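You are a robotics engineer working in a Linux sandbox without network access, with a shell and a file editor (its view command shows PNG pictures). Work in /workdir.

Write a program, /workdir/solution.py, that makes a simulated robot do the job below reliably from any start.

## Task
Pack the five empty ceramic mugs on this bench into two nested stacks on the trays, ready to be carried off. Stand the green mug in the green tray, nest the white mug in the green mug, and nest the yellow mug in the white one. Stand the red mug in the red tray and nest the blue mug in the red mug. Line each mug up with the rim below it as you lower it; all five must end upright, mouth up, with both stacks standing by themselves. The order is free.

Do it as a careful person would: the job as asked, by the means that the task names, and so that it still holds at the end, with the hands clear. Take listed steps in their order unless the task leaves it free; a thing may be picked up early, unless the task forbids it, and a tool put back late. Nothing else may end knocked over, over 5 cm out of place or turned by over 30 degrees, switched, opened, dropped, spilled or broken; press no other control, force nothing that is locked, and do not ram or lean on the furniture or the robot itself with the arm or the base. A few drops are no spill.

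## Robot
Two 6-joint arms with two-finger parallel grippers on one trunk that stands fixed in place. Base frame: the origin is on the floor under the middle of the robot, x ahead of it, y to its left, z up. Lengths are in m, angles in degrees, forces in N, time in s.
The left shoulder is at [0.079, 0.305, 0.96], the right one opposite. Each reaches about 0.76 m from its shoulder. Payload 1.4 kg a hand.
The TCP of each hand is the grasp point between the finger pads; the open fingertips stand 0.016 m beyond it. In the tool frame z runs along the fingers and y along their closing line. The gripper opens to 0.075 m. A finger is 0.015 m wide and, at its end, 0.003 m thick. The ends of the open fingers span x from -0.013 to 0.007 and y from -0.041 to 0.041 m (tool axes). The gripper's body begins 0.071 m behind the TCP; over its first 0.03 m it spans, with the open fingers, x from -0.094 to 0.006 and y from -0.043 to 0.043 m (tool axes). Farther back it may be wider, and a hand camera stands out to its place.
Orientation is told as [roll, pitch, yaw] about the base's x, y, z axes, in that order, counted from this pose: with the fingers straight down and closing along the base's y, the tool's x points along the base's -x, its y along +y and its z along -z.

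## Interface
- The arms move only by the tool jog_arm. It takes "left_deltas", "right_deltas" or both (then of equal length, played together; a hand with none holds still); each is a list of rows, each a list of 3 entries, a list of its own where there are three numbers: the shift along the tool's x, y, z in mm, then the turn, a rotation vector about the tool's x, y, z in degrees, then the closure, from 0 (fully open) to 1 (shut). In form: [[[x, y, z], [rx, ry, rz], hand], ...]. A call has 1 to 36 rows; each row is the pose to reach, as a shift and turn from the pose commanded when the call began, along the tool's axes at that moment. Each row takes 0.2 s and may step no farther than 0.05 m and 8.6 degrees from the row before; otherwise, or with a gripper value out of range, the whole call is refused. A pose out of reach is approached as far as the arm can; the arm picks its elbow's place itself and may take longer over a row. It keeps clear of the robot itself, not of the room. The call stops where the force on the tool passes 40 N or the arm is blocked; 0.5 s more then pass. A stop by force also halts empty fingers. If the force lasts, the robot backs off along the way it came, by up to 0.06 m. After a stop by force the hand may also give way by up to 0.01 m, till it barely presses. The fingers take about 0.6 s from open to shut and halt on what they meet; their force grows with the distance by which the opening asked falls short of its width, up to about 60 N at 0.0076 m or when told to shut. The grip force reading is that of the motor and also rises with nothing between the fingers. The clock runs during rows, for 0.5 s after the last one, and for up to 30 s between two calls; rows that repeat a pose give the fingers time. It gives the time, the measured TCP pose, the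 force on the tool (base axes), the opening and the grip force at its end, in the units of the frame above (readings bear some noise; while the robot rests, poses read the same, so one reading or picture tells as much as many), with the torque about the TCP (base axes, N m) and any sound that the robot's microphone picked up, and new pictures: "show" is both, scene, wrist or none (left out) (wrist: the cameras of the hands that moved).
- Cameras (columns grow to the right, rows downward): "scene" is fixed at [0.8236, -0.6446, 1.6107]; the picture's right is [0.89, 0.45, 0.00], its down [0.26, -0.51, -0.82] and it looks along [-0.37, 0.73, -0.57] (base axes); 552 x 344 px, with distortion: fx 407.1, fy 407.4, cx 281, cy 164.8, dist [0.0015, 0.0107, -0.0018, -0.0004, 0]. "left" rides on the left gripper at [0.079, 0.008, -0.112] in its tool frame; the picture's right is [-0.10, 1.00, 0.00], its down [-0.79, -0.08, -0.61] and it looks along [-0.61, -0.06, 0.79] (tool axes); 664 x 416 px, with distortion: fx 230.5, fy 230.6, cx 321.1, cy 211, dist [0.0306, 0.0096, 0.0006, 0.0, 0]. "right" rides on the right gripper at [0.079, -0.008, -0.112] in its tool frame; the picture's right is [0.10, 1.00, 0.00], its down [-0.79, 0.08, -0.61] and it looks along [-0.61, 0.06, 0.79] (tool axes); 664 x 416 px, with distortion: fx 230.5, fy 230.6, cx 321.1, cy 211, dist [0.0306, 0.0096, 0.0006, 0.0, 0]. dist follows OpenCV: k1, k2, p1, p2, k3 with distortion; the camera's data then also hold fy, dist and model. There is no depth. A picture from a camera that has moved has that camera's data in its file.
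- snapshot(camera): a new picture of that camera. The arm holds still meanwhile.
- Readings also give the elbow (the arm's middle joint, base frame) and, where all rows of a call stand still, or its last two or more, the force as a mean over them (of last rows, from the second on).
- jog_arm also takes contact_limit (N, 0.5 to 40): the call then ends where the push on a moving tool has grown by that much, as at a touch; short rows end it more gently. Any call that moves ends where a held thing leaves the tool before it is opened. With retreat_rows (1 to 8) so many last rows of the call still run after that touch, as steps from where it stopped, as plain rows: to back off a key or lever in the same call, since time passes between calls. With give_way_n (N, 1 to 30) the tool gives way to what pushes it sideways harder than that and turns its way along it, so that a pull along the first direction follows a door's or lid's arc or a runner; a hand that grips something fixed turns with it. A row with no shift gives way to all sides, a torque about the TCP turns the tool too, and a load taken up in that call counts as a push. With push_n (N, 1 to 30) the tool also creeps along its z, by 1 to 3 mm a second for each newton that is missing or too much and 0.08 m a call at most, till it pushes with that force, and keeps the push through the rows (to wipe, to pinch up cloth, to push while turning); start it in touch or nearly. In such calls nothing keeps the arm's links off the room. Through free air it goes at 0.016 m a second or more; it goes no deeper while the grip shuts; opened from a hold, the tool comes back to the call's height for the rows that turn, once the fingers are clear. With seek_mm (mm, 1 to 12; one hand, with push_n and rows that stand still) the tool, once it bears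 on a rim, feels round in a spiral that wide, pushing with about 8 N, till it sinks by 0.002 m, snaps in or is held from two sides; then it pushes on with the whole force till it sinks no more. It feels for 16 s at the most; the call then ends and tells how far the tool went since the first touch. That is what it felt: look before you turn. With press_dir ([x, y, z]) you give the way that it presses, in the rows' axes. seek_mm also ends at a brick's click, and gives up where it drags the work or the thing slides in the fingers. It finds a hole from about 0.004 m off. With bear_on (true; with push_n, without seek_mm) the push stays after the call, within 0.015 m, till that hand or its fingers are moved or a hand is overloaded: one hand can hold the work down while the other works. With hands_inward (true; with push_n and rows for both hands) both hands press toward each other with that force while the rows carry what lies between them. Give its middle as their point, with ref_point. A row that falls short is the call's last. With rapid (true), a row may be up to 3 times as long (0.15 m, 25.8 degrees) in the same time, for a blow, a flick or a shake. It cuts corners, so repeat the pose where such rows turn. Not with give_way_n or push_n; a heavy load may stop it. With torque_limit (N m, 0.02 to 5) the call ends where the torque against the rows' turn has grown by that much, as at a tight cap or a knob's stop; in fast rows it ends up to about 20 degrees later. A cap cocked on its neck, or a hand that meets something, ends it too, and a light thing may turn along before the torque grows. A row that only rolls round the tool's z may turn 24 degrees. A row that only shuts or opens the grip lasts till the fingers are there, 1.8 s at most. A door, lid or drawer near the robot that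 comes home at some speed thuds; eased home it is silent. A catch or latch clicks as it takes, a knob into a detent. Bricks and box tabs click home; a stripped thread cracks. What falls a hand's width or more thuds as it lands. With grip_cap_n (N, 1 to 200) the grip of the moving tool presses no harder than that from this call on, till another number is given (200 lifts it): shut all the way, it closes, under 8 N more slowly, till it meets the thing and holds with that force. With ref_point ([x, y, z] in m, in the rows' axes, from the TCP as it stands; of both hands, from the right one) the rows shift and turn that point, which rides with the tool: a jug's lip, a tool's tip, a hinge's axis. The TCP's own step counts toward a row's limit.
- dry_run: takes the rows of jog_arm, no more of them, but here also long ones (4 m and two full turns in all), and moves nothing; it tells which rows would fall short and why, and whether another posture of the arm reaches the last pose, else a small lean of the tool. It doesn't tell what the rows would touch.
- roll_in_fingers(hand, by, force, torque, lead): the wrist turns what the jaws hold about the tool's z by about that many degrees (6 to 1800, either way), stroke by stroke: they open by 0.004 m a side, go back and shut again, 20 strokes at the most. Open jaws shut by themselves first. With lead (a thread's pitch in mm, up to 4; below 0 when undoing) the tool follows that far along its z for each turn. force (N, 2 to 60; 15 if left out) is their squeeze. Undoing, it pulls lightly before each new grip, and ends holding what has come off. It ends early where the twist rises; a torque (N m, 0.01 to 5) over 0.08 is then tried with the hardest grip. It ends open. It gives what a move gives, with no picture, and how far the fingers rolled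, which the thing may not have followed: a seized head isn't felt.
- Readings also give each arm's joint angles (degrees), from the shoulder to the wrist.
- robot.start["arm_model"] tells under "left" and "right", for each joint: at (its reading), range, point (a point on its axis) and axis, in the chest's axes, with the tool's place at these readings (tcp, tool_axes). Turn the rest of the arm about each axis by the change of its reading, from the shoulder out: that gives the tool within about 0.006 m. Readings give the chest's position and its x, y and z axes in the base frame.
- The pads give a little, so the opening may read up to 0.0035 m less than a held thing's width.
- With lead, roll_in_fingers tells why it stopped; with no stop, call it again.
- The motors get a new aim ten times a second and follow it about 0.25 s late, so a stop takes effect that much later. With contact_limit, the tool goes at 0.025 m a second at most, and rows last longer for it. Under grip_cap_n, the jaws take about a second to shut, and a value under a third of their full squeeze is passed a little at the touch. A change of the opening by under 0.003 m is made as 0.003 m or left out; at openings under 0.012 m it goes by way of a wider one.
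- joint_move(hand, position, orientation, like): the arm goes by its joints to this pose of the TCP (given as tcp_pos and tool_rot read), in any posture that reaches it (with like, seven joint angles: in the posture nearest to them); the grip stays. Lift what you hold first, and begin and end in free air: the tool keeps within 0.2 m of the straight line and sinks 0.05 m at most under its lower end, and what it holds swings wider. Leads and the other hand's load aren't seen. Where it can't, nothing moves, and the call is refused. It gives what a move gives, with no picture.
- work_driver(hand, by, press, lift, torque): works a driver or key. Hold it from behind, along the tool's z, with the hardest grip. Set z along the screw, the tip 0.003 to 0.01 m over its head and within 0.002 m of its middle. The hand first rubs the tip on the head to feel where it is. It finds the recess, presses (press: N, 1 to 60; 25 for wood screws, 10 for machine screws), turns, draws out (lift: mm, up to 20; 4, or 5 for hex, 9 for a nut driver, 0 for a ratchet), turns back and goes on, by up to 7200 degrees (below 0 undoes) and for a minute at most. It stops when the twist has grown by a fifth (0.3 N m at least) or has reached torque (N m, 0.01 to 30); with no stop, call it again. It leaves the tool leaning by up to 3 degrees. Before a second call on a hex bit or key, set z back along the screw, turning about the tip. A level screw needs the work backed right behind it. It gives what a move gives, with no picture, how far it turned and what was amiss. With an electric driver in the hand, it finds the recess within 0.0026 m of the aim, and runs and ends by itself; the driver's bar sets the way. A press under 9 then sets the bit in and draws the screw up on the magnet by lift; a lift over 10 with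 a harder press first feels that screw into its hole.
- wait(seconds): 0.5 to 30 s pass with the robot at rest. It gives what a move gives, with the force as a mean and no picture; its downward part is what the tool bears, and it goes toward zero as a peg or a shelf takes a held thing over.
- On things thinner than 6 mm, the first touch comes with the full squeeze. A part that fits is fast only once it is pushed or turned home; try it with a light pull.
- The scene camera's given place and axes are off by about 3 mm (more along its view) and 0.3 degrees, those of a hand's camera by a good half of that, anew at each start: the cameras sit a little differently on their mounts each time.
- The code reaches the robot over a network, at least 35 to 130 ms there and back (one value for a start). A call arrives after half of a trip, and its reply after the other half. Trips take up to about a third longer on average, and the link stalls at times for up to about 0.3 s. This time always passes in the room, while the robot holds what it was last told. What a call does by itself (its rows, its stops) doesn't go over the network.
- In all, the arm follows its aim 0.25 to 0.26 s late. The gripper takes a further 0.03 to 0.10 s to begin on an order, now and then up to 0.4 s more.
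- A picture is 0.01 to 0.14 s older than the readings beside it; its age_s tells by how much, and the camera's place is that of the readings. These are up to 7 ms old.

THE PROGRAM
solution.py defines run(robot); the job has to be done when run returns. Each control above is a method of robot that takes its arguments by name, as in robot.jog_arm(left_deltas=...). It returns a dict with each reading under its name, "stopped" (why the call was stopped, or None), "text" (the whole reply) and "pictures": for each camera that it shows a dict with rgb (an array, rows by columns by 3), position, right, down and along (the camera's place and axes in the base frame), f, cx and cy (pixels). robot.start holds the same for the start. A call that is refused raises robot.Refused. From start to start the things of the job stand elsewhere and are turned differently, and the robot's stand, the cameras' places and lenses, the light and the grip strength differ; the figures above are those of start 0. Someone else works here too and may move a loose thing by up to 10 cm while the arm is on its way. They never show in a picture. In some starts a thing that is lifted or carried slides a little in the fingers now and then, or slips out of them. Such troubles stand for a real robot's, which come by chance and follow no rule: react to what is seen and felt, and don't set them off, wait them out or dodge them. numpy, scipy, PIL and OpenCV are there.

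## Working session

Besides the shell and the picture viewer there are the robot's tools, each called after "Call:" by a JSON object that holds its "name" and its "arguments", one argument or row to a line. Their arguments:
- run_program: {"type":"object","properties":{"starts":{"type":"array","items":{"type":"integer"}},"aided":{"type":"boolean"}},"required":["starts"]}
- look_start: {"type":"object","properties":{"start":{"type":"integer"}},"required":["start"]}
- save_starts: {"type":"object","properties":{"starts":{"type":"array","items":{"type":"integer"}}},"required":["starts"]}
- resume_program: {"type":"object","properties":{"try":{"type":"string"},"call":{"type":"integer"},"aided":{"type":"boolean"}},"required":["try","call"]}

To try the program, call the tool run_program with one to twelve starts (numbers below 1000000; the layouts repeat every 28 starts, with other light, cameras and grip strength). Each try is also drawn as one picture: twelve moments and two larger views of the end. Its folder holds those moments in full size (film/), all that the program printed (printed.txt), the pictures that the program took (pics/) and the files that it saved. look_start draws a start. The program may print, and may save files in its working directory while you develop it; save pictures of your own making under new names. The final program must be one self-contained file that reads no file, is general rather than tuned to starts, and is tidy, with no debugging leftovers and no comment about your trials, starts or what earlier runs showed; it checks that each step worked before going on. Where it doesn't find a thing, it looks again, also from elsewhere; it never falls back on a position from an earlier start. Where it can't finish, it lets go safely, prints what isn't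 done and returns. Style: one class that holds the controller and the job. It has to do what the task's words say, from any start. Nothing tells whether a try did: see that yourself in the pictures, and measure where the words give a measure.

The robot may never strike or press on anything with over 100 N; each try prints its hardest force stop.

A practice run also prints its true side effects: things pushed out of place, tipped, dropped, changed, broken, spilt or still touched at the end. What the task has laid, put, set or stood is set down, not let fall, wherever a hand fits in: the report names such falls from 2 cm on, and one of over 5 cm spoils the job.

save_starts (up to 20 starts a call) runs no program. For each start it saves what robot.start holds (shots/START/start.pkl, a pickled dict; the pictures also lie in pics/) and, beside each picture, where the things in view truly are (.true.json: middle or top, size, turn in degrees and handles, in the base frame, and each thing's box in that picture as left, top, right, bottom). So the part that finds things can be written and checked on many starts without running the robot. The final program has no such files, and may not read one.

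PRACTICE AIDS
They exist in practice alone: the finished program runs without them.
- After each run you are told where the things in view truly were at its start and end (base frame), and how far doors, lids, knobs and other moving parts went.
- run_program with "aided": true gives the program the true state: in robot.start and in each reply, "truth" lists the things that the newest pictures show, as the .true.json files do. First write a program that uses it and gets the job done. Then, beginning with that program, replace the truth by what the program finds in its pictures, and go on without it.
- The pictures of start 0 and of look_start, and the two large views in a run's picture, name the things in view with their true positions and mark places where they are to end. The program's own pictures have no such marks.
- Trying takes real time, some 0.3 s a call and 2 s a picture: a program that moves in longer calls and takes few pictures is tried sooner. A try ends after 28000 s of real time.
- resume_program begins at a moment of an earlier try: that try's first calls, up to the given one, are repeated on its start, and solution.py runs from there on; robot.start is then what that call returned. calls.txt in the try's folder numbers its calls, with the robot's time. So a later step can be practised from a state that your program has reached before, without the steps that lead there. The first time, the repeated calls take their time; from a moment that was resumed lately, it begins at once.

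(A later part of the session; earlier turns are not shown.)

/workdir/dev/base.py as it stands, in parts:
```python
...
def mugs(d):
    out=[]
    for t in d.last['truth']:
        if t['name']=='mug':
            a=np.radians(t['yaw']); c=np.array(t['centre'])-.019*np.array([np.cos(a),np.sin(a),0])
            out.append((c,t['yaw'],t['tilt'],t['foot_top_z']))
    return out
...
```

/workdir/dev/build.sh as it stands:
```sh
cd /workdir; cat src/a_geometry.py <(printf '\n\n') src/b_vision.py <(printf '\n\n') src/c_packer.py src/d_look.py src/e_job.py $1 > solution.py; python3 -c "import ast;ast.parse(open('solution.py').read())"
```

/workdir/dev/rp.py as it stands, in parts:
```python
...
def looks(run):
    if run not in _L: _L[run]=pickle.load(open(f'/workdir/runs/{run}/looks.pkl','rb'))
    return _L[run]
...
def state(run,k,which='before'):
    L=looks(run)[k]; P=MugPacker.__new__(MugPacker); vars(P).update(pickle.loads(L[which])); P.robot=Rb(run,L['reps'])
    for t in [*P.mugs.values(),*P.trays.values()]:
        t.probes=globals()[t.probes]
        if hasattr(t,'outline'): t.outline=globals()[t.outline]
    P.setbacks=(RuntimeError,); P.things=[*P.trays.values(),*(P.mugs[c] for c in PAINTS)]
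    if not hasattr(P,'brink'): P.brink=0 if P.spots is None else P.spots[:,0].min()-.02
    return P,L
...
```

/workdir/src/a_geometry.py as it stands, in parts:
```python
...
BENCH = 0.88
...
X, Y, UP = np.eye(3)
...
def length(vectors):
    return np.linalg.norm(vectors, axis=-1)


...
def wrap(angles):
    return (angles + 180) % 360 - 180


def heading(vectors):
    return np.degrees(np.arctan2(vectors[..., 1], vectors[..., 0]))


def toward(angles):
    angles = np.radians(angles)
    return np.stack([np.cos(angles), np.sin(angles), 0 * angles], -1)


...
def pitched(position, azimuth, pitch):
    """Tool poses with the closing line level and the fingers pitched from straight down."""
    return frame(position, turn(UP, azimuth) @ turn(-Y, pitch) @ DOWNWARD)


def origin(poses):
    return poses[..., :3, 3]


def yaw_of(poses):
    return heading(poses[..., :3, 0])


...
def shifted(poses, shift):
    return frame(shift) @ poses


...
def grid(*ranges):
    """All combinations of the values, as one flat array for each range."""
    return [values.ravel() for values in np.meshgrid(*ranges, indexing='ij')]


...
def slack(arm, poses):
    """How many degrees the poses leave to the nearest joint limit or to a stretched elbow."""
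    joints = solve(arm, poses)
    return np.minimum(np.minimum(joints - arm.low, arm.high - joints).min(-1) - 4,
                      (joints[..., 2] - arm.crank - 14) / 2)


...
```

View /workdir/runs/043_start161/film.png

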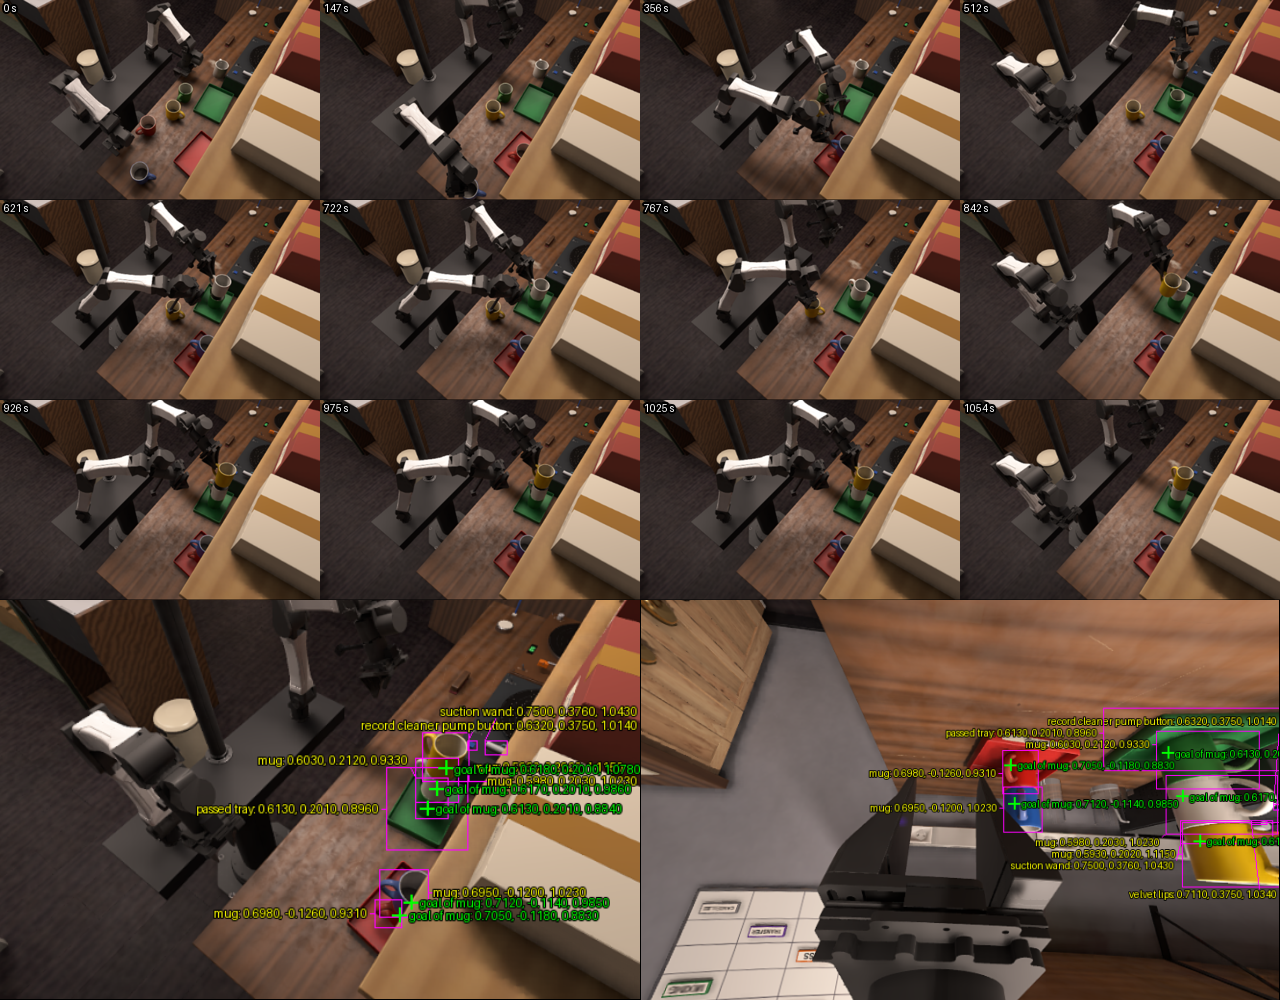

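```bash
cd /workdir && bash dev/build.sh && grep -n -i "truth\|pickle\|open(\|debug\|trial\|start [0-9]" solution.py; wc solution.py; awk 'length>100' solution.py | wc -l; tail -5 solution.py; cp solution.py old/final_044.py; python3 - <<'E'
import ast,re,collections
src=open('/workdir/solution.py').read(); t=ast.parse(src)
names=collections.Counter(re.findall(r'[A-Za-z_]\w*',src))
for n in ast.walk(t):
    if isinstance(n,ast.FunctionDef) and names[n.name]<2: print('unused',n.name)
    if isinstance(n,ast.Name) and isinstance(n.ctx,ast.Store) and names[n.id]<2: print('unused var',n.id)
E
```

```text
1252:            trial = state()
1256:                best, start, outcome = rating, trial, state()
 1743 10325 86060 solution.py
0
        print('Not in place: ' + ', '.join(undone) if undone else 'Both stacks stand.')


def run(robot):
    MugPacker(robot).run()
unused __init__
```

Call:
{"name": "run_program", "arguments": {
  "starts": [164,165,166,167,168,169,170,171,172,173,174,175]
}}

```text
start 164: the program ran to its end; ended at 706 s after 313 calls; force stops 0; side effects: none; picture: runs/044_start164/film.png
truly, at the start (base frame, m): mug middle [0.456, 0.128, 0.927], turned 90.0 degrees; passed tray top [0.636, 0.167, 0.883], turned -3.0 degrees; mug middle [0.482, 0.436, 0.927], turned -71.0 degrees; mug middle [0.444, -0.004, 0.927], turned 89.0 degrees; mug middle [0.48, -0.178, 0.927], turned -82.0 degrees; repair tray top [0.679, -0.124, 0.883], turned -128.0 degrees; mug middle [0.456, -0.33, 0.927], turned 101.0 degrees; record bench beige drawer middle [0.555, 0.405, 0.757], slid to 0.0 (shut 0.0, open 0.34); record bench black drawer middle [0.555, -0.175, 0.757], slid to 0.0 (shut 0.0, open 0.34); passed tray middle [0.636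, 0.167, 0.895], turned -3.0 degrees; record cleaner pump button middle [0.682, 0.325, 1.014], slid to -0.0 (shut 0.0, open 0.003); repair tray middle [0.679, -0.124, 0.895], turned -128.0 degrees
truly, at the end (base frame, m): mug middle [0.622, 0.169, 0.931], turned 165.0 degrees; passed tray top [0.636, 0.167, 0.883], turned -3.0 degrees; mug middle [0.622, 0.168, 1.023], turned 167.0 degrees; mug middle [0.621, 0.167, 1.114], turned 165.0 degrees; mug middle [0.665, -0.13, 0.931], turned -164.0 degrees; repair tray top [0.679, -0.124, 0.883], turned -128.0 degrees; mug middle [0.665, -0.13, 1.024], turned -163.0 degrees; record cleaner vacuum switch middle [0.672, 0.385, 1.022], turned to -0.0 degrees (shut 0.0, open 50.0); record cleaner pump button middle [0.682, 0.325, 1.014], slid to -0.0 (shut 0.0, open 0.003); passed tray middle [0.636, 0.167, 0.895], turned -3.0 degrees; velvet lips middle [0.761, 0.325, 1.034], slid to -0.0 (shut 0.0, open 0.005); record bench black drawer middle [0.555, -0.175, 0.757], slid to 0.0 (shut 0.0, open 0.34); record bench beige drawer middle [0.555, 0.405, 0.757], slid to 0.0 (shut 0.0, open 0.34); repair tray middle [0.679, -0.124, 0.895], turned -128.0 degrees
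truly, parts that move: record bench beige drawer slides from 0 (shut) to 340 (open) mm: 0 at the start, 0 to 0 on the way, 0 at the end; record bench black drawer slides from 0 (shut) to 340 (open) mm: 0 at the start, 0 to 0 on the way, 0 at the end; record cleaner pump button slides from 0 (shut) to 3 (open) mm: -0 at the start, -0 to -0 on the way, -0 at the end; velvet lips slides from 0 (shut) to 5 (open) mm: -0 at the start, -0 to -0 on the way, -0 at the end; record cleaner vacuum switch turns from 0 (shut) to 50 (open) degrees: -0 at the start, -0 to -0 on the way, -0 at the end; suction wand turns from 0 (shut) to 85 (open) degrees: 0 at the start, 0 to 0 on the way, 0 at the end; record cleaner platter turns from 0 (shut) to 360 (open) degrees: 0 at the start, 0 to 0 on the way, 0 at the end; cue lever turns from 0 (shut) to 50 (open) degrees: -0 at the start, -0 to -0 on the way, -0 at the end
Both stacks stand.

start 165: the program ran to its end; ended at 717 s after 344 calls; force stops 0; side effects: none; picture: runs/044_start165/film.png
truly, at the start (base frame, m): mug middle [0.408, 0.136, 0.927], turned 129.0 degrees; passed tray top [0.6, 0.143, 0.884], turned 0.0 degrees; mug middle [0.529, 0.453, 0.927], turned 120.0 degrees; mug middle [0.478, 0.003, 0.927], turned 0.0 degrees; mug middle [0.429, -0.125, 0.927], turned 78.0 degrees; repair tray top [0.676, -0.135, 0.883], turned 93.0 degrees; mug middle [0.587, -0.374, 0.927], turned -17.0 degrees; record bench beige drawer middle [0.505, 0.355, 0.757], slid to 0.0 (shut 0.0, open 0.34); record bench black drawer middle [0.505, -0.225, 0.757], slid to 0.0 (shut 0.0, open 0.34); passed tray middle [0.6, 0.143, 0.896], turned 0.0 degrees; record cleaner pump button middle [0.632, 0.275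, 1.014], slid to -0.0 (shut 0.0, open 0.003); repair tray middle [0.676, -0.135, 0.895], turned 93.0 degrees
truly, at the end (base frame, m): mug middle [0.586, 0.147, 0.933], turned 164.0 degrees; passed tray top [0.6, 0.143, 0.884], turned 0.0 degrees; mug middle [0.585, 0.145, 1.023], turned 165.0 degrees; mug middle [0.58, 0.145, 1.115], turned 166.0 degrees; mug middle [0.666, -0.147, 0.931], turned -137.0 degrees; repair tray top [0.676, -0.135, 0.883], turned 93.0 degrees; mug middle [0.661, -0.14, 1.023], turned -164.0 degrees; record cleaner vacuum switch middle [0.622, 0.335, 1.022], turned to -0.0 degrees (shut 0.0, open 50.0); record cleaner pump button middle [0.632, 0.275, 1.014], slid to -0.0 (shut 0.0, open 0.003); passed tray middle [0.6, 0.143, 0.896], turned 0.0 degrees; suction wand middle [0.75, 0.276, 1.043], turned to 0.0 degrees (shut 0.0, open 85.0); record bench black drawer middle [0.505, -0.225, 0.757], slid to 0.0 (shut 0.0, open 0.34); record bench beige drawer middle [0.505, 0.355, 0.757], slid to 0.0 (shut 0.0, open 0.34); record cleaner motor switch middle [0.622, 0.605, 1.022], turned to -0.0 degrees (shut 0.0, open 50.0); repair tray middle [0.676, -0.135, 0.895], turned 93.0 degrees; velvet brush middle [0.457, 0.655, 0.896], turned -90.0 degrees
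truly, parts that move: record bench beige drawer slides from 0 (shut) to 340 (open) mm: 0 at the start, 0 to 0 on the way, 0 at the end; record bench black drawer slides from 0 (shut) to 340 (open) mm: 0 at the start, 0 to 0 on the way, 0 at the end; record cleaner pump button slides from 0 (shut) to 3 (open) mm: -0 at the start, -0 to -0 on the way, -0 at the end; suction wand turns from 0 (shut) to 85 (open) degrees: 0 at the start, 0 to 0 on the way, 0 at the end; record cleaner vacuum switch turns from 0 (shut) to 50 (open) degrees: -0 at the start, -0 to -0 on the way, -0 at the end; record cleaner motor switch turns from 0 (shut) to 50 (open) degrees: -0 at the start, -0 to -0 on the way, -0 at the end; velvet lips slides from 0 (shut) to 5 (open) mm: -0 at the start, -0 to -0 on the way, -0 at the end; record cleaner platter turns from 0 (shut) to 360 (open) degrees: 0 at the start, 0 to 0 on the way, 0 at the end
Setback with the red mug: it has slipped out of the fingers
Both stacks stand.

start 166: the program ran to its end; ended at 472 s after 245 calls; force stops 0; side effects: none; picture: runs/044_start166/film.png
truly, at the start (base frame, m): mug middle [0.449, 0.168, 0.927], turned -147.0 degrees; passed tray top [0.65, 0.097, 0.883], turned 0.0 degrees; mug middle [0.546, 0.324, 0.927], turned 13.0 degrees; mug middle [0.453, 0.0, 0.927], turned 92.0 degrees; mug middle [0.439, -0.172, 0.927], turned 107.0 degrees; repair tray top [0.665, -0.213, 0.883], turned -174.0 degrees; mug middle [0.652, -0.373, 0.927], turned 13.0 degrees; record bench beige drawer middle [0.555, 0.505, 0.757], slid to 0.0 (shut 0.0, open 0.34); record bench black drawer middle [0.555, -0.075, 0.757], slid to 0.0 (shut 0.0, open 0.34); repair tray middle [0.665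, -0.213, 0.895], turned -174.0 degrees; passed tray middle [0.65, 0.097, 0.895], turned 0.0 degrees; record cleaner pump button middle [0.682, 0.425, 1.014], slid to -0.0 (shut 0.0, open 0.003)
truly, at the end (base frame, m): mug middle [0.632, 0.103, 0.931], turned 162.0 degrees; passed tray top [0.65, 0.097, 0.883], turned 0.0 degrees; mug middle [0.632, 0.103, 1.023], turned 161.0 degrees; mug middle [0.631, 0.102, 1.115], turned 161.0 degrees; mug middle [0.649, -0.216, 0.931], turned -174.0 degrees; repair tray top [0.665, -0.213, 0.883], turned -174.0 degrees; mug middle [0.745, -0.361, 0.927], turned 11.0 degrees; record cleaner pump button middle [0.682, 0.425, 1.014], slid to -0.0 (shut 0.0, open 0.003); record cleaner vacuum switch middle [0.672, 0.485, 1.022], turned to -0.0 degrees (shut 0.0, open 50.0); repair tray middle [0.665, -0.213, 0.895], turned -174.0 degrees; passed tray middle [0.65, 0.097, 0.895], turned 0.0 degrees; velvet lips middle [0.761, 0.425, 1.034], slid to -0.0 (shut 0.0, open 0.005)
truly, parts that move: record bench beige drawer slides from 0 (shut) to 340 (open) mm: 0 at the start, 0 to 0 on the way, 0 at the end; record bench black drawer slides from 0 (shut) to 340 (open) mm: 0 at the start, 0 to 0 on the way, 0 at the end; record cleaner pump button slides from 0 (shut) to 3 (open) mm: -0 at the start, -0 to -0 on the way, -0 at the end; record cleaner vacuum switch turns from 0 (shut) to 50 (open) degrees: -0 at the start, -0 to -0 on the way, -0 at the end; velvet lips slides from 0 (shut) to 5 (open) mm: -0 at the start, -0 to -0 on the way, -0 at the end; suction wand turns from 0 (shut) to 85 (open) degrees: 0 at the start, 0 to 0 on the way, 0 at the end
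Setback with the blue mug: there is no room to take it
Setback with the blue mug: there is no room to take it
Setback with the blue mug: there is no room to take it
Setback with the blue mug: there is no room to take it
Setback with the blue mug: there is no room to take it
Setback with the blue mug: there is no room to take it
Setback with the blue mug: there is no room to take it
Setback with the blue mug: there is no room to take it
Not in place: blue mug

start 167: the program ran to its end; ended at 807 s after 356 calls; force stops 0; side effects: none; picture: runs/044_start167/film.png
truly, at the start (base frame, m): mug middle [0.452, 0.17, 0.927], turned -178.0 degrees; passed tray top [0.749, 0.281, 0.883], turned 9.0 degrees; mug middle [0.514, 0.434, 0.927], turned 47.0 degrees; mug middle [0.459, -0.058, 0.927], turned -77.0 degrees; mug middle [0.446, -0.221, 0.927], turned -73.0 degrees; repair tray top [0.669, -0.099, 0.883], turned -178.0 degrees; mug middle [0.609, -0.278, 0.927], turned 92.0 degrees; record bench black drawer middle [0.555, 0.025, 0.757], slid to 0.0 (shut 0.0, open 0.34); repair tray middle [0.669, -0.099, 0.895], turned -178.0 degrees; record bench beige drawer middle [0.555, 0.605, 0.757], slid to 0.0 (shut 0.0, open 0.34); passed tray middle [0.749, 0.281, 0.895], turned 9.0 degrees
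truly, at the end (base frame, m): mug middle [0.745, 0.29, 0.931], turned -176.0 degrees; passed tray top [0.749, 0.281, 0.883], turned 9.0 degrees; mug middle [0.745, 0.29, 1.023], turned -176.0 degrees; mug middle [0.745, 0.291, 1.115], turned -179.0 degrees; mug middle [0.657, -0.109, 0.931], turned -161.0 degrees; repair tray top [0.669, -0.099, 0.883], turned -178.0 degrees; mug middle [0.657, -0.108, 1.023], turned -163.0 degrees; record cleaner pump button middle [0.682, 0.525, 1.014], slid to -0.0 (shut 0.0, open 0.003); record cleaner vacuum switch middle [0.672, 0.585, 1.022], turned to -0.0 degrees (shut 0.0, open 50.0)
truly, parts that move: record bench black drawer slides from 0 (shut) to 340 (open) mm: 0 at the start, 0 to 0 on the way, 0 at the end; record bench beige drawer slides from 0 (shut) to 340 (open) mm: 0 at the start, 0 to 0 on the way, 0 at the end; record cleaner pump button slides from 0 (shut) to 3 (open) mm: -0 at the start, -0 to -0 on the way, -0 at the end; record cleaner vacuum switch turns from 0 (shut) to 50 (open) degrees: -0 at the start, -0 to -0 on the way, -0 at the end; velvet lips slides from 0 (shut) to 5 (open) mm: -0 at the start, -0 to -0 on the way, -0 at the end; suction wand turns from 0 (shut) to 85 (open) degrees: 0 at the start, 0 to 0 on the way, 0 at the end; record cleaner platter turns from 0 (shut) to 360 (open) degrees: 0 at the start, 0 to 0 on the way, 0 at the end
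Both stacks stand.

start 168: the program ran to its end; ended at 598 s after 291 calls; force stops 0; side effects: none; picture: runs/044_start168/film.png
truly, at the start (base frame, m): mug middle [0.44, 0.273, 0.927], turned -4.0 degrees; mug middle [0.452, 0.528, 0.927], turned 114.0 degrees; mug middle [0.514, 0.151, 0.927], turned 154.0 degrees; mug middle [0.458, -0.044, 0.927], turned 53.0 degrees; repair tray top [0.745, 0.04, 0.883], turned -7.0 degrees; mug middle [0.665, -0.141, 0.927], turned 86.0 degrees; record bench beige drawer middle [0.555, 0.605, 0.757], slid to 0.0 (shut 0.0, open 0.34); passed tray middle [0.682, 0.371, 0.895], turned -22.0 degrees; record bench black drawer middle [0.555, 0.025, 0.757], slid to 0.0 (shut 0.0, open 0.34); record cleaner pump button middle [0.682, 0.525, 1.014], slid to -0.0 (shut 0.0, open 0.003)
truly, at the end (base frame, m): mug middle [0.67, 0.374, 0.931], turned -174.0 degrees; passed tray top [0.682, 0.371, 0.883], turned -21.0 degrees; mug middle [0.67, 0.373, 1.022], turned -172.0 degrees; mug middle [0.667, 0.372, 1.114], turned -173.0 degrees; mug middle [0.715, 0.024, 0.931], turned -152.0 degrees; repair tray top [0.745, 0.04, 0.883], turned -7.0 degrees; mug middle [0.715, 0.024, 1.023], turned -153.0 degrees; record cleaner pump button middle [0.682, 0.525, 1.014], slid to -0.0 (shut 0.0, open 0.003); passed tray middle [0.682, 0.371, 0.895], turned -21.0 degrees; record cleaner vacuum switch middle [0.672, 0.585, 1.022], turned to -0.0 degrees (shut 0.0, open 50.0)
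truly, parts that move: record bench beige drawer slides from 0 (shut) to 340 (open) mm: 0 at the start, 0 to 0 on the way, 0 at the end; record bench black drawer slides from 0 (shut) to 340 (open) mm: 0 at the start, 0 to 0 on the way, 0 at the end; record cleaner pump button slides from 0 (shut) to 3 (open) mm: -0 at the start, -0 to -0 on the way, -0 at the end; record cleaner vacuum switch turns from 0 (shut) to 50 (open) degrees: -0 at the start, -0 to -0 on the way, -0 at the end; velvet lips slides from 0 (shut) to 5 (open) mm: -0 at the start, -0 to -0 on the way, -0 at the end; suction wand turns from 0 (shut) to 85 (open) degrees: 0 at the start, 0 to 0 on the way, 0 at the end; record cleaner platter turns from 0 (shut) to 360 (open) degrees: 0 at the start, 0 to 0 on the way, 0 at the end; record cleaner motor switch turns from 0 (shut) to 50 (open) degrees: -0 at the start, -0 to -0 on the way, -0 at the end
Both stacks stand.

start 169: the program ran to its end; ended at 621 s after 324 calls; force stops 0; side effects: none; picture: runs/044_start169/film.png
truly, at the start (base frame, m): mug middle [0.463, 0.326, 0.927], turned 110.0 degrees; passed tray top [0.65, 0.192, 0.884], turned 0.0 degrees; mug middle [0.491, 0.467, 0.927], turned -12.0 degrees; mug middle [0.528, 0.052, 0.927], turned 0.0 degrees; mug middle [0.458, -0.215, 0.927], turned 6.0 degrees; repair tray top [0.67, -0.12, 0.883], turned -2.0 degrees; mug middle [0.65, -0.282, 0.927], turned -93.0 degrees; velvet brush middle [0.507, 0.705, 0.896], turned -90.0 degrees; record bench black drawer middle [0.555, -0.175, 0.757], slid to 0.0 (shut 0.0, open 0.34); record bench beige drawer middle [0.555, 0.405, 0.757], slid to 0.0 (shut 0.0, open 0.34); repair tray middle [0.67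, -0.12, 0.895], turned -2.0 degrees
truly, at the end (base frame, m): mug middle [0.632, 0.195, 0.933], turned 169.0 degrees; passed tray top [0.65, 0.192, 0.884], turned 0.0 degrees; mug middle [0.632, 0.194, 1.024], turned 170.0 degrees; mug middle [0.632, 0.192, 1.116], turned 170.0 degrees; mug middle [0.654, -0.124, 0.931], turned -165.0 degrees; repair tray top [0.67, -0.12, 0.883], turned -2.0 degrees; mug middle [0.654, -0.125, 1.023], turned -160.0 degrees; record cleaner vacuum switch middle [0.672, 0.385, 1.022], turned to -0.0 degrees (shut 0.0, open 50.0); record cleaner pump button middle [0.682, 0.325, 1.014], slid to -0.0 (shut 0.0, open 0.003); passed tray middle [0.65, 0.192, 0.896], turned 0.0 degrees; repair tray middle [0.67, -0.12, 0.895], turned -2.0 degrees; record bench beige drawer middle [0.555, 0.405, 0.757], slid to 0.0 (shut 0.0, open 0.34); record bench black drawer middle [0.555, -0.175, 0.757], slid to 0.0 (shut 0.0, open 0.34)
truly, parts that move: record bench black drawer slides from 0 (shut) to 340 (open) mm: 0 at the start, 0 to 0 on the way, 0 at the end; record bench beige drawer slides from 0 (shut) to 340 (open) mm: 0 at the start, 0 to 0 on the way, 0 at the end; record cleaner pump button slides from 0 (shut) to 3 (open) mm: -0 at the start, -0 to -0 on the way, -0 at the end; record cleaner vacuum switch turns from 0 (shut) to 50 (open) degrees: -0 at the start, -0 to -0 on the way, -0 at the end; velvet lips slides from 0 (shut) to 5 (open) mm: -0 at the start, -0 to -0 on the way, -0 at the end; suction wand turns from 0 (shut) to 85 (open) degrees: 0 at the start, 0 to 0 on the way, 0 at the end; record cleaner motor switch turns from 0 (shut) to 50 (open) degrees: -0 at the start, -0 to -0 on the way, -0 at the end; record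 cleaner platter turns from 0 (shut) to 360 (open) degrees: 0 at the start, 0 to 0 on the way, 0 at the end
Both stacks stand.

start 170: the program ran to its end; ended at 716 s after 348 calls; force stops 0; side effects: none; picture: runs/044_start170/film.png
truly, at the start (base frame, m): mug middle [0.541, 0.065, 0.927], turned -65.0 degrees; passed tray top [0.806, 0.082, 0.883], turned 0.0 degrees; mug middle [0.615, 0.248, 0.927], turned -6.0 degrees; mug middle [0.617, -0.096, 0.927], turned -175.0 degrees; mug middle [0.533, -0.242, 0.927], turned 103.0 degrees; repair tray top [0.732, -0.253, 0.883], turned 178.0 degrees; mug middle [0.568, -0.467, 0.927], turned 163.0 degrees; record bench beige drawer middle [0.655, 0.405, 0.757], slid to 0.0 (shut 0.0, open 0.34); record bench black drawer middle [0.655, -0.175, 0.757], slid to 0.0 (shut 0.0, open 0.34); repair tray middle [0.732, -0.253, 0.895], turned 178.0 degrees; record cleaner pump button middle [0.782, 0.325, 1.014], slid to -0.0 (shut 0.0, open 0.003)
truly, at the end (base frame, m): mug middle [0.774, 0.102, 0.931], turned 165.0 degrees; passed tray top [0.806, 0.082, 0.883], turned 0.0 degrees; mug middle [0.774, 0.102, 1.023], turned 165.0 degrees; mug middle [0.773, 0.103, 1.114], turned 164.0 degrees; mug middle [0.717, -0.254, 0.931], turned -177.0 degrees; repair tray top [0.732, -0.253, 0.883], turned 178.0 degrees; mug middle [0.717, -0.255, 1.023], turned -175.0 degrees; record cleaner vacuum switch middle [0.772, 0.385, 1.022], turned to -0.0 degrees (shut 0.0, open 50.0); record cleaner pump button middle [0.782, 0.325, 1.014], slid to -0.0 (shut 0.0, open 0.003)
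truly, parts that move: record bench beige drawer slides from 0 (shut) to 340 (open) mm: 0 at the start, 0 to 0 on the way, 0 at the end; record bench black drawer slides from 0 (shut) to 340 (open) mm: 0 at the start, 0 to 0 on the way, 0 at the end; record cleaner pump button slides from 0 (shut) to 3 (open) mm: -0 at the start, -0 to -0 on the way, -0 at the end; record cleaner vacuum switch turns from 0 (shut) to 50 (open) degrees: -0 at the start, -0 to -0 on the way, -0 at the end; velvet lips slides from 0 (shut) to 5 (open) mm: -0 at the start, -0 to -0 on the way, -0 at the end; suction wand turns from 0 (shut) to 85 (open) degrees: 0 at the start, 0 to 0 on the way, 0 at the end; record cleaner platter turns from 0 (shut) to 360 (open) degrees: 0 at the start, 0 to 0 on the way, 0 at the end
Both stacks stand.

start 171: the program ran to its end; ended at 871 s after 348 calls; force stops 0; side effects: none; picture: runs/044_start171/film.png
truly, at the start (base frame, m): mug middle [0.399, 0.224, 0.927], turned 23.0 degrees; passed tray top [0.699, 0.223, 0.883], turned -96.0 degrees; mug middle [0.507, 0.368, 0.927], turned -53.0 degrees; mug middle [0.437, 0.099, 0.927], turned 18.0 degrees; mug middle [0.474, -0.046, 0.927], turned -73.0 degrees; repair tray top [0.701, -0.036, 0.883], turned 20.0 degrees; mug middle [0.508, -0.218, 0.927], turned 93.0 degrees; record bench beige drawer middle [0.505, 0.655, 0.757], slid to 0.0 (shut 0.0, open 0.34); record bench black drawer middle [0.505, 0.075, 0.757], slid to 0.0 (shut 0.0, open 0.34); record cleaner pump button middle [0.632, 0.575, 1.014], slid to -0.0 (shut 0.0, open 0.003); passed tray middle [0.699, 0.223, 0.895], turned -96.0 degrees
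truly, at the end (base frame, m): mug middle [0.69, 0.222, 0.931], turned 173.0 degrees; passed tray top [0.699, 0.223, 0.883], turned -96.0 degrees; mug middle [0.689, 0.221, 1.022], turned 175.0 degrees; mug middle [0.684, 0.22, 1.114], turned 175.0 degrees; mug middle [0.685, -0.043, 0.931], turned -159.0 degrees; repair tray top [0.701, -0.036, 0.883], turned 20.0 degrees; mug middle [0.686, -0.044, 1.023], turned -157.0 degrees; record cleaner pump button middle [0.632, 0.575, 1.014], slid to -0.0 (shut 0.0, open 0.003); passed tray middle [0.699, 0.223, 0.895], turned -96.0 degrees
truly, parts that move: record bench beige drawer slides from 0 (shut) to 340 (open) mm: 0 at the start, 0 to 0 on the way, 0 at the end; record bench black drawer slides from 0 (shut) to 340 (open) mm: 0 at the start, 0 to 0 on the way, 0 at the end; record cleaner pump button slides from 0 (shut) to 3 (open) mm: -0 at the start, -0 to -0 on the way, -0 at the end; record cleaner vacuum switch turns from 0 (shut) to 50 (open) degrees: -0 at the start, -0 to -0 on the way, -0 at the end; velvet lips slides from 0 (shut) to 5 (open) mm: -0 at the start, -0 to -0 on the way, -0 at the end; suction wand turns from 0 (shut) to 85 (open) degrees: 0 at the start, 0 to 0 on the way, 0 at the end
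Both stacks stand.

start 172: the program ran to its end; ended at 583 s after 297 calls; force stops 0; side effects: none; picture: runs/044_start172/film.png
truly, at the start (base frame, m): mug middle [0.435, 0.046, 0.927], turned 7.0 degrees; passed tray top [0.695, 0.096, 0.883], turned 149.0 degrees; mug middle [0.472, 0.202, 0.927], turned -14.0 degrees; mug middle [0.498, -0.092, 0.927], turned 3.0 degrees; mug middle [0.488, -0.259, 0.927], turned -177.0 degrees; repair tray top [0.788, -0.232, 0.883], turned -1.0 degrees; mug middle [0.503, -0.396, 0.927], turned 97.0 degrees; record bench beige drawer middle [0.555, 0.405, 0.757], slid to 0.0 (shut 0.0, open 0.34); record bench black drawer middle [0.555, -0.175, 0.757], slid to 0.0 (shut 0.0, open 0.34); record cleaner pump button middle [0.682, 0.325, 1.014], slid to -0.0 (shut 0.0, open 0.003); passed tray middle [0.695, 0.096, 0.895], turned 149.0 degrees
truly, at the end (base frame, m): mug middle [0.666, 0.097, 0.931], turned 174.0 degrees; passed tray top [0.695, 0.096, 0.883], turned 149.0 degrees; mug middle [0.667, 0.1, 1.023], turned 161.0 degrees; mug middle [0.668, 0.1, 1.115], turned 162.0 degrees; mug middle [0.759, -0.233, 0.931], turned -176.0 degrees; repair tray top [0.788, -0.232, 0.883], turned -1.0 degrees; mug middle [0.76, -0.233, 1.023], turned -174.0 degrees; record cleaner vacuum switch middle [0.672, 0.385, 1.022], turned to -0.0 degrees (shut 0.0, open 50.0); record cleaner pump button middle [0.682, 0.325, 1.014], slid to -0.0 (shut 0.0, open 0.003); velvet lips middle [0.761, 0.325, 1.034], slid to -0.0 (shut 0.0, open 0.005); record bench black drawer middle [0.555, -0.175, 0.757], slid to 0.0 (shut 0.0, open 0.34); record bench beige drawer middle [0.555, 0.405, 0.757],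 slid to 0.0 (shut 0.0, open 0.34)
truly, parts that move: record bench beige drawer slides from 0 (shut) to 340 (open) mm: 0 at the start, 0 to 0 on the way, 0 at the end; record bench black drawer slides from 0 (shut) to 340 (open) mm: 0 at the start, 0 to 0 on the way, 0 at the end; record cleaner pump button slides from 0 (shut) to 3 (open) mm: -0 at the start, -0 to -0 on the way, -0 at the end; record cleaner vacuum switch turns from 0 (shut) to 50 (open) degrees: -0 at the start, -0 to -0 on the way, -0 at the end; velvet lips slides from 0 (shut) to 5 (open) mm: -0 at the start, -0 to -0 on the way, -0 at the end; suction wand turns from 0 (shut) to 85 (open) degrees: 0 at the start, 0 to 0 on the way, 0 at the end
Both stacks stand.

start 173: the program ran to its end; ended at 932 s after 336 calls; force stops 0; side effects: none; picture: runs/044_start173/film.png
truly, at the start (base frame, m): mug middle [0.553, 0.108, 0.927], turned -78.0 degrees; passed tray top [0.706, 0.14, 0.883], turned -87.0 degrees; mug middle [0.572, 0.351, 0.927], turned -37.0 degrees; mug middle [0.434, -0.018, 0.927], turned -86.0 degrees; mug middle [0.459, -0.168, 0.927], turned -90.0 degrees; repair tray top [0.619, -0.15, 0.883], turned 0.0 degrees; mug middle [0.683, -0.318, 0.927], turned -127.0 degrees; record bench beige drawer middle [0.555, 0.405, 0.757], slid to 0.0 (shut 0.0, open 0.34); record bench black drawer middle [0.555, -0.175, 0.757], slid to 0.0 (shut 0.0, open 0.34); repair tray middle [0.619, -0.15, 0.895], turned 0.0 degrees; record cleaner pump button middle [0.682, 0.325, 1.014], slid to -0.0 (shut 0.0, open 0.003); passed tray middle [0.706, 0.14, 0.895], turned -87.0 degrees
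truly, at the end (base frame, m): mug middle [0.695, 0.148, 0.931], turned 147.0 degrees; passed tray top [0.706, 0.14, 0.883], turned -87.0 degrees; mug middle [0.692, 0.143, 1.023], turned 166.0 degrees; mug middle [0.691, 0.143, 1.115], turned 165.0 degrees; mug middle [0.604, -0.154, 0.931], turned -165.0 degrees; repair tray top [0.619, -0.15, 0.883], turned 0.0 degrees; mug middle [0.604, -0.155, 1.023], turned -164.0 degrees; record cleaner vacuum switch middle [0.672, 0.385, 1.022], turned to -0.0 degrees (shut 0.0, open 50.0); record cleaner pump button middle [0.682, 0.325, 1.014], slid to -0.0 (shut 0.0, open 0.003); repair tray middle [0.619, -0.15, 0.895], turned 0.0 degrees; velvet lips middle [0.761, 0.325, 1.034], slid to -0.0 (shut 0.0, open 0.005); record bench beige drawer middle [0.555, 0.405, 0.757], slid to 0.0 (shut 0.0, open 0.34); record bench black drawer middle [0.555, -0.175, 0.757], slid to 0.0 (shut 0.0, open 0.34)
truly, parts that move: record bench beige drawer slides from 0 (shut) to 340 (open) mm: 0 at the start, 0 to 0 on the way, 0 at the end; record bench black drawer slides from 0 (shut) to 340 (open) mm: 0 at the start, 0 to 0 on the way, 0 at the end; record cleaner pump button slides from 0 (shut) to 3 (open) mm: -0 at the start, -0 to -0 on the way, -0 at the end; velvet lips slides from 0 (shut) to 5 (open) mm: -0 at the start, -0 to -0 on the way, -0 at the end; record cleaner vacuum switch turns from 0 (shut) to 50 (open) degrees: -0 at the start, -0 to -0 on the way, -0 at the end; suction wand turns from 0 (shut) to 85 (open) degrees: 0 at the start, 0 to 0 on the way, 0 at the end; record cleaner platter turns from 0 (shut) to 360 (open) degrees: 0 at the start, 0 to 0 on the way, 0 at the end; record cleaner motor switch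 turns from 0 (shut) to 50 (open) degrees: -0 at the start, -0 to -0 on the way, -0 at the end
Setback with the red mug: the fingers did not close on it
Setback with the green mug: it has slipped out of the fingers
Both stacks stand.

start 174: the program ran to its end; ended at 497 s after 250 calls; force stops 0; side effects: none; picture: runs/044_start174/film.png
truly, at the start (base frame, m): mug middle [0.397, 0.252, 0.927], turned 180.0 degrees; passed tray top [0.6, 0.131, 0.883], turned 0.0 degrees; mug middle [0.524, 0.294, 0.927], turned -69.0 degrees; mug middle [0.452, -0.049, 0.927], turned 176.0 degrees; mug middle [0.404, -0.231, 0.927], turned -143.0 degrees; repair tray top [0.639, -0.167, 0.883], turned -93.0 degrees; mug middle [0.558, -0.339, 0.927], turned 0.0 degrees; record bench beige drawer middle [0.505, 0.555, 0.757], slid to 0.0 (shut 0.0, open 0.34); record cleaner pump button middle [0.632, 0.475, 1.014], slid to -0.0 (shut 0.0, open 0.003); passed tray middle [0.6, 0.131, 0.895], turned 0.0 degrees; repair tray middle [0.639, -0.167, 0.895], turned -93.0 degrees; record bench black drawer middle [0.505, -0.025, 0.757], slid to 0.0 (shut 0.0, open 0.34)
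truly, at the end (base frame, m): mug middle [0.585, 0.136, 0.931], turned 163.0 degrees; passed tray top [0.6, 0.131, 0.883], turned 0.0 degrees; mug middle [0.585, 0.136, 1.022], turned 164.0 degrees; mug middle [0.582, 0.136, 1.114], turned 162.0 degrees; mug middle [0.635, -0.174, 0.931], turned -149.0 degrees; repair tray top [0.639, -0.167, 0.883], turned -93.0 degrees; mug middle [0.633, -0.168, 1.023], turned -168.0 degrees; record cleaner pump button middle [0.632, 0.475, 1.014], slid to -0.0 (shut 0.0, open 0.003); record cleaner vacuum switch middle [0.622, 0.535, 1.022], turned to -0.0 degrees (shut 0.0, open 50.0); passed tray middle [0.6, 0.131, 0.895], turned 0.0 degrees; repair tray middle [0.639, -0.167, 0.895], turned -93.0 degrees; velvet lips middle [0.711, 0.475, 1.034], slid to -0.0 (shut 0.0, open 0.005); suction wand middle [0.75, 0.476, 1.043], turned to 0.0 degrees (shut 0.0, open 85.0)
truly, parts that move: record bench beige drawer slides from 0 (shut) to 340 (open) mm: 0 at the start, 0 to 0 on the way, 0 at the end; record cleaner pump button slides from 0 (shut) to 3 (open) mm: -0 at the start, -0 to -0 on the way, -0 at the end; record bench black drawer slides from 0 (shut) to 340 (open) mm: 0 at the start, 0 to 0 on the way, 0 at the end; suction wand turns from 0 (shut) to 85 (open) degrees: 0 at the start, 0 to 0 on the way, 0 at the end; record cleaner vacuum switch turns from 0 (shut) to 50 (open) degrees: -0 at the start, -0 to -0 on the way, -0 at the end; velvet lips slides from 0 (shut) to 5 (open) mm: -0 at the start, -0 to -0 on the way, -0 at the end; record cleaner platter turns from 0 (shut) to 360 (open) degrees: 0 at the start, 0 to 0 on the way, 0 at the end
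Both stacks stand.

start 175: the program ran to its end; ended at 945 s after 407 calls; force stops 0; side effects: none; picture: runs/044_start175/film.png
truly, at the start (base frame, m): mug middle [0.46, 0.165, 0.927], turned 79.0 degrees; mug middle [0.587, 0.313, 0.927], turned -78.0 degrees; mug middle [0.452, 0.009, 0.927], turned -65.0 degrees; mug middle [0.453, -0.135, 0.927], turned 167.0 degrees; repair tray top [0.681, -0.061, 0.883], turned -176.0 degrees; mug middle [0.649, -0.422, 0.927], turned 16.0 degrees; record bench beige drawer middle [0.555, 0.455, 0.757], slid to 0.0 (shut 0.0, open 0.34); record bench black drawer middle [0.555, -0.125, 0.757], slid to 0.0 (shut 0.0, open 0.34); passed tray middle [0.666, 0.128, 0.895], turned 179.0 degrees; repair tray middle [0.681, -0.061, 0.895], turned -176.0 degrees
truly, at the end (base frame, m): mug middle [0.651, 0.133, 0.931], turned 164.0 degrees; passed tray top [0.666, 0.128, 0.883], turned 179.0 degrees; mug middle [0.65, 0.133, 1.023], turned 165.0 degrees; mug middle [0.65, 0.135, 1.115], turned 163.0 degrees; mug middle [0.669, -0.067, 0.931], turned -160.0 degrees; repair tray top [0.681, -0.061, 0.883], turned -176.0 degrees; mug middle [0.668, -0.068, 1.023], turned -159.0 degrees; record cleaner pump button middle [0.682, 0.375, 1.014], slid to -0.0 (shut 0.0, open 0.003); record cleaner vacuum switch middle [0.672, 0.435, 1.022], turned to -0.0 degrees (shut 0.0, open 50.0); velvet lips middle [0.761, 0.375, 1.034], slid to -0.0 (shut 0.0, open 0.005); passed tray middle [0.666, 0.128, 0.895], turned 179.0 degrees
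truly, parts that move: record bench beige drawer slides from 0 (shut) to 340 (open) mm: 0 at the start, 0 to 0 on the way, 0 at the end; record bench black drawer slides from 0 (shut) to 340 (open) mm: 0 at the start, 0 to 0 on the way, 0 at the end; record cleaner vacuum switch turns from 0 (shut) to 50 (open) degrees: -0 at the start, -0 to -0 on the way, -0 at the end; record cleaner pump button slides from 0 (shut) to 3 (open) mm: -0 at the start, -0 to -0 on the way, -0 at the end; velvet lips slides from 0 (shut) to 5 (open) mm: -0 at the start, -0 to -0 on the way, -0 at the end; suction wand turns from 0 (shut) to 85 (open) degrees: 0 at the start, 0 to 0 on the way, 0 at the end; record cleaner platter turns from 0 (shut) to 360 (open) degrees: 0 at the start, 0 to 0 on the way, 0 at the end; record cleaner motor switch turns from 0 (shut) to 50 (open) degrees: -0 at the start, -0 to -0 on the way, -0 at the end
Setback with the green mug: it cannot be brought to its place as it is held
Setback with the yellow mug: it cannot be brought to its place as it is held
Both stacks stand.
```

View /workdir/runs/044_start166/film.png

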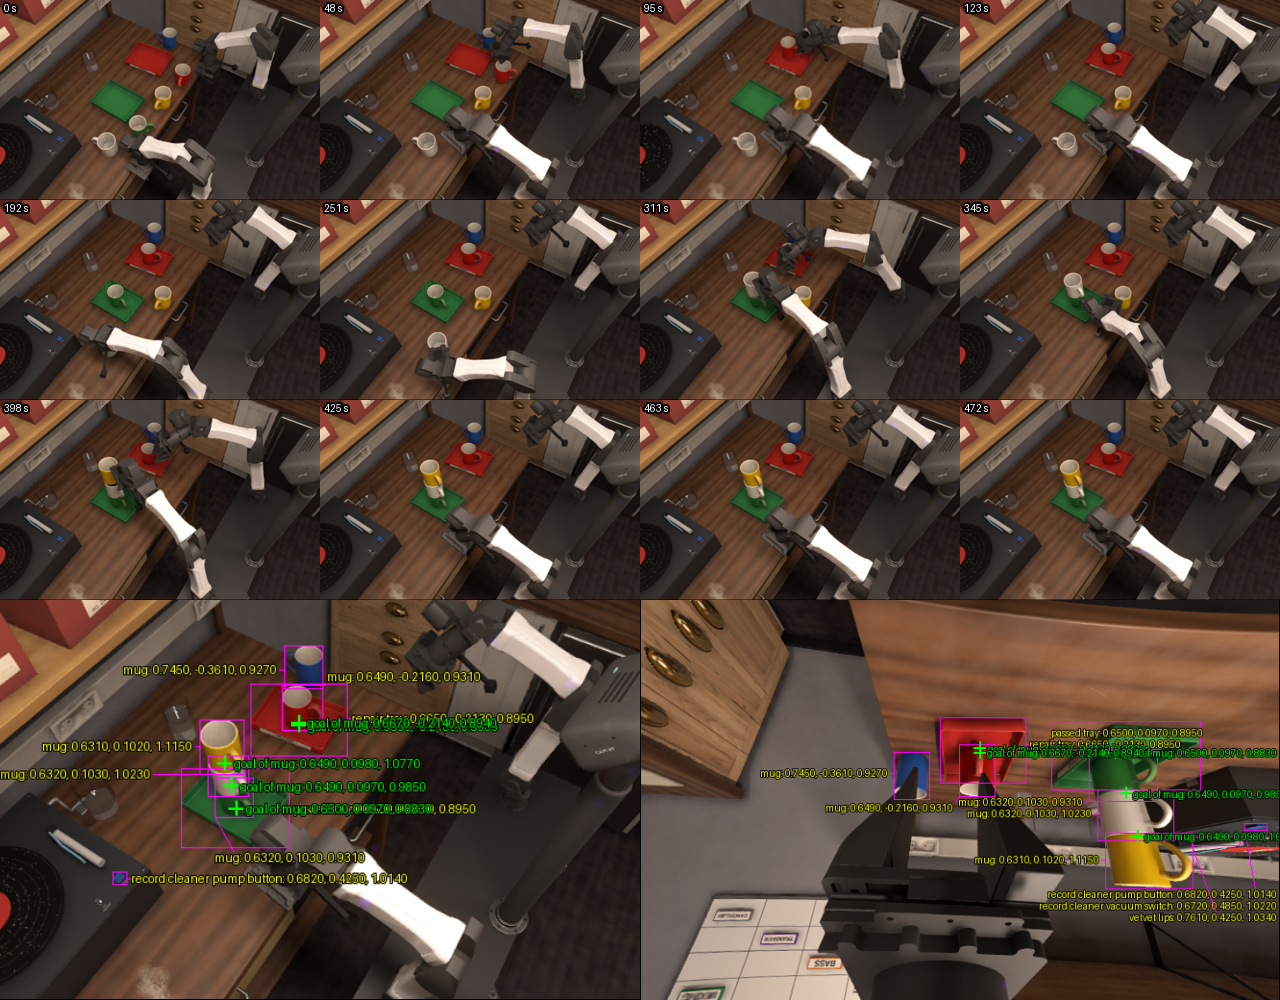

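```bash
cd /workdir; sed -n 25,50p runs/044_start166/calls.txt | cut -c1-150; ls runs/*/looks.pkl | grep "start\(138\|26\|166\)/"; cat dev/mkresume.py
```

```text
25 54.0 s jog_arm
26 56.3 s jog_arm
27 58.8 s jog_arm
28 60.9 s jog_arm
29 61.0 s snapshot
30 61.2 s snapshot
31 66.6 s jog_arm
32 66.7 s snapshot
33 66.9 s snapshot
34 71.7 s jog_arm
35 72.9 s jog_arm
36 73.1 s snapshot
37 73.3 s snapshot
38 77.6 s jog_arm
39 79.5 s jog_arm
40 81.5 s jog_arm
41 81.7 s snapshot
42 81.9 s snapshot
43 88.1 s jog_arm
44 88.2 s snapshot
45 88.5 s snapshot
46 94.9 s jog_arm
47 95.0 s snapshot
48 95.3 s snapshot
49 99.0 s jog_arm
50 100.4 s jog_arm
runs/023_start26/looks.pkl
runs/035_start138/looks.pkl
"""mkresume.py RUN k [adopt arm] : builds solution.py that goes on from the state after look k"""
import sys; sys.path.insert(0,'/workdir/dev')
from seq import *
import base64,subprocess
run,k=sys.argv[1],int(sys.argv[2])
b=pickle.load(open(f'/workdir/dev/seq/{run}.pkl','rb'))[k][1] if run<'020' else looks(run)[k]['after']
print('last call of that look:',looks(run)[k]['reps'][-1][0])
code=open('/workdir/dev/hook_log.py').read()+f'''
import base64
def _survey(self):
    D=pickle.loads(base64.b64decode({base64.b64encode(b)!r})); D.pop('setbacks',None); D['readings'].update(self.readings); vars(self).update(D)
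    for t in self.things: t.probes=globals()[t.probes]; t.outline=globals()[t.outline]
    for n in {sys.argv[3:]!r}: self.arms[n].load=0.; self.adopt_reading(self.arms[n])
    if 'RESUME' in globals(): return RESUME(self)
    for arm in self.arms.values(): self.empty_hand(arm)
    self.review()
MugPacker.survey=_survey
'''
open('/tmp/hook_r.py','w').write(code); subprocess.run(['bash','/workdir/dev/build.sh','/tmp/hook_r.py'])
```

```bash
cd /workdir && cat > dev/t4.py <<'E'
import sys; sys.path.insert(0,'/workdir/dev')
from rp import *
P,L=state('035_start138',0,'after'); arm=P.arms['right']; print(arm.base,arm.upper,arm.fore,arm.link,arm.hand,arm.low,arm.high)
for p in(35,45,55,60,65,70,75,80):
    z=np.interp(p,(55,75),(.088,.095)); best=0
    for r in np.arange(.45,.8,.005):
        az,side=grid(np.arange(-90,91,10),(-1,1))
        g=pitched(arm.base*[1,1,0]+r*X+(BENCH+z)*UP+.037*toward(az+90*side)-np.interp(p,(55,65),(.007,.001))*toward(az),az,p)
        ok=np.minimum(slack(arm,g),slack(arm,shifted(g,.047*UP)))>0
        if ok.any(): best=r; a=az[ok]
    print(p,round(best,3),a)
import glob,json
for f in sorted(glob.glob('runs/04[3]_start*/looks.pkl')+glob.glob('runs/039_start*/looks.pkl')+glob.glob('runs/035_start13[6-9]/looks.pkl')):
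    P,L=state(f.split('/')[1],0,'after')
    print(f.split('/')[1][-3:],*[f"{c[0]}{length((origin(m.pose)-m.arm.base)[:2]):.2f}/{wrap(yaw_of(m.pose)-heading(m.arm.base-origin(m.pose))):.0f}" for c,m in P.mugs.items() if length((origin(m.pose)-m.arm.base)[:2])>.5],end=' | ')
E
python3 dev/t4.py; grep -h "look#.*~[4-9][0-9]mm\|look#.*~1[01][0-9]mm" runs/03[5-9]*/log.txt runs/043*/log.txt | grep -v held | cut -c1-70 | head -40
```

```text
[ 0.1 -0.3  1. ] 0.2640074809546124 0.2522490237840377 0.07404518324000009 [0.  0.  0.2] [-148.  -88.    2.  -88.  -88. -118.] [173. 118. 175.  88.  88. 118.]
35 0.565 [-20  20]
45 0.61 [-20 -10  10  20]
55 0.66 [-20 -10  10  20]
60 0.675 [-20 -10  10  20]
65 0.695 [-10  10]
70 0.71 [-20 -10  10  20]
75 0.73 [-10  10]
80 0.74 [-20 -10  10  20]
136 y0.50/-46 | 137 b0.51/172 | 138 y0.50/-45 b0.57/-160 | 139 y0.52/140 b0.55/-85 | 140 b0.62/-106 | 141 y0.51/-154 b0.59/90 | 142 g0.52/139 w0.54/180 y0.70/41 b0.55/0 | 143 | 144 y0.57/-134 | 145 g0.52/116 w0.50/138 b0.64/52 | 146 y0.54/37 | 147 w0.52/96 b0.59/-153 | 148 w0.52/-175 b0.52/-67 | 149 w0.51/-8 | 150 y0.53/-25 b0.60/-39 | 151 y0.59/-133 b0.55/-144 | 152 w0.61/59 y0.57/17 r0.56/-133 | 153 w0.54/-34 b0.61/-138 | 154 w0.52/1 y0.56/-156 | 155 w0.50/-146 | 156 b0.59/-17 | 157 r0.50/62 b0.55/-13 | 158 y0.53/19 | 159 b0.59/33 | 160 y0.57/-135 b0.51/-91 | 161 | 162 b0.61/148 | 163 y0.53/121 | 124  look#25 5s green~71mm/3°
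 59  look#12 4s blue~77mm/9°
 10  look#1 2s red~63mm/3°
 37  look#7 6s blue~70mm/9°
```

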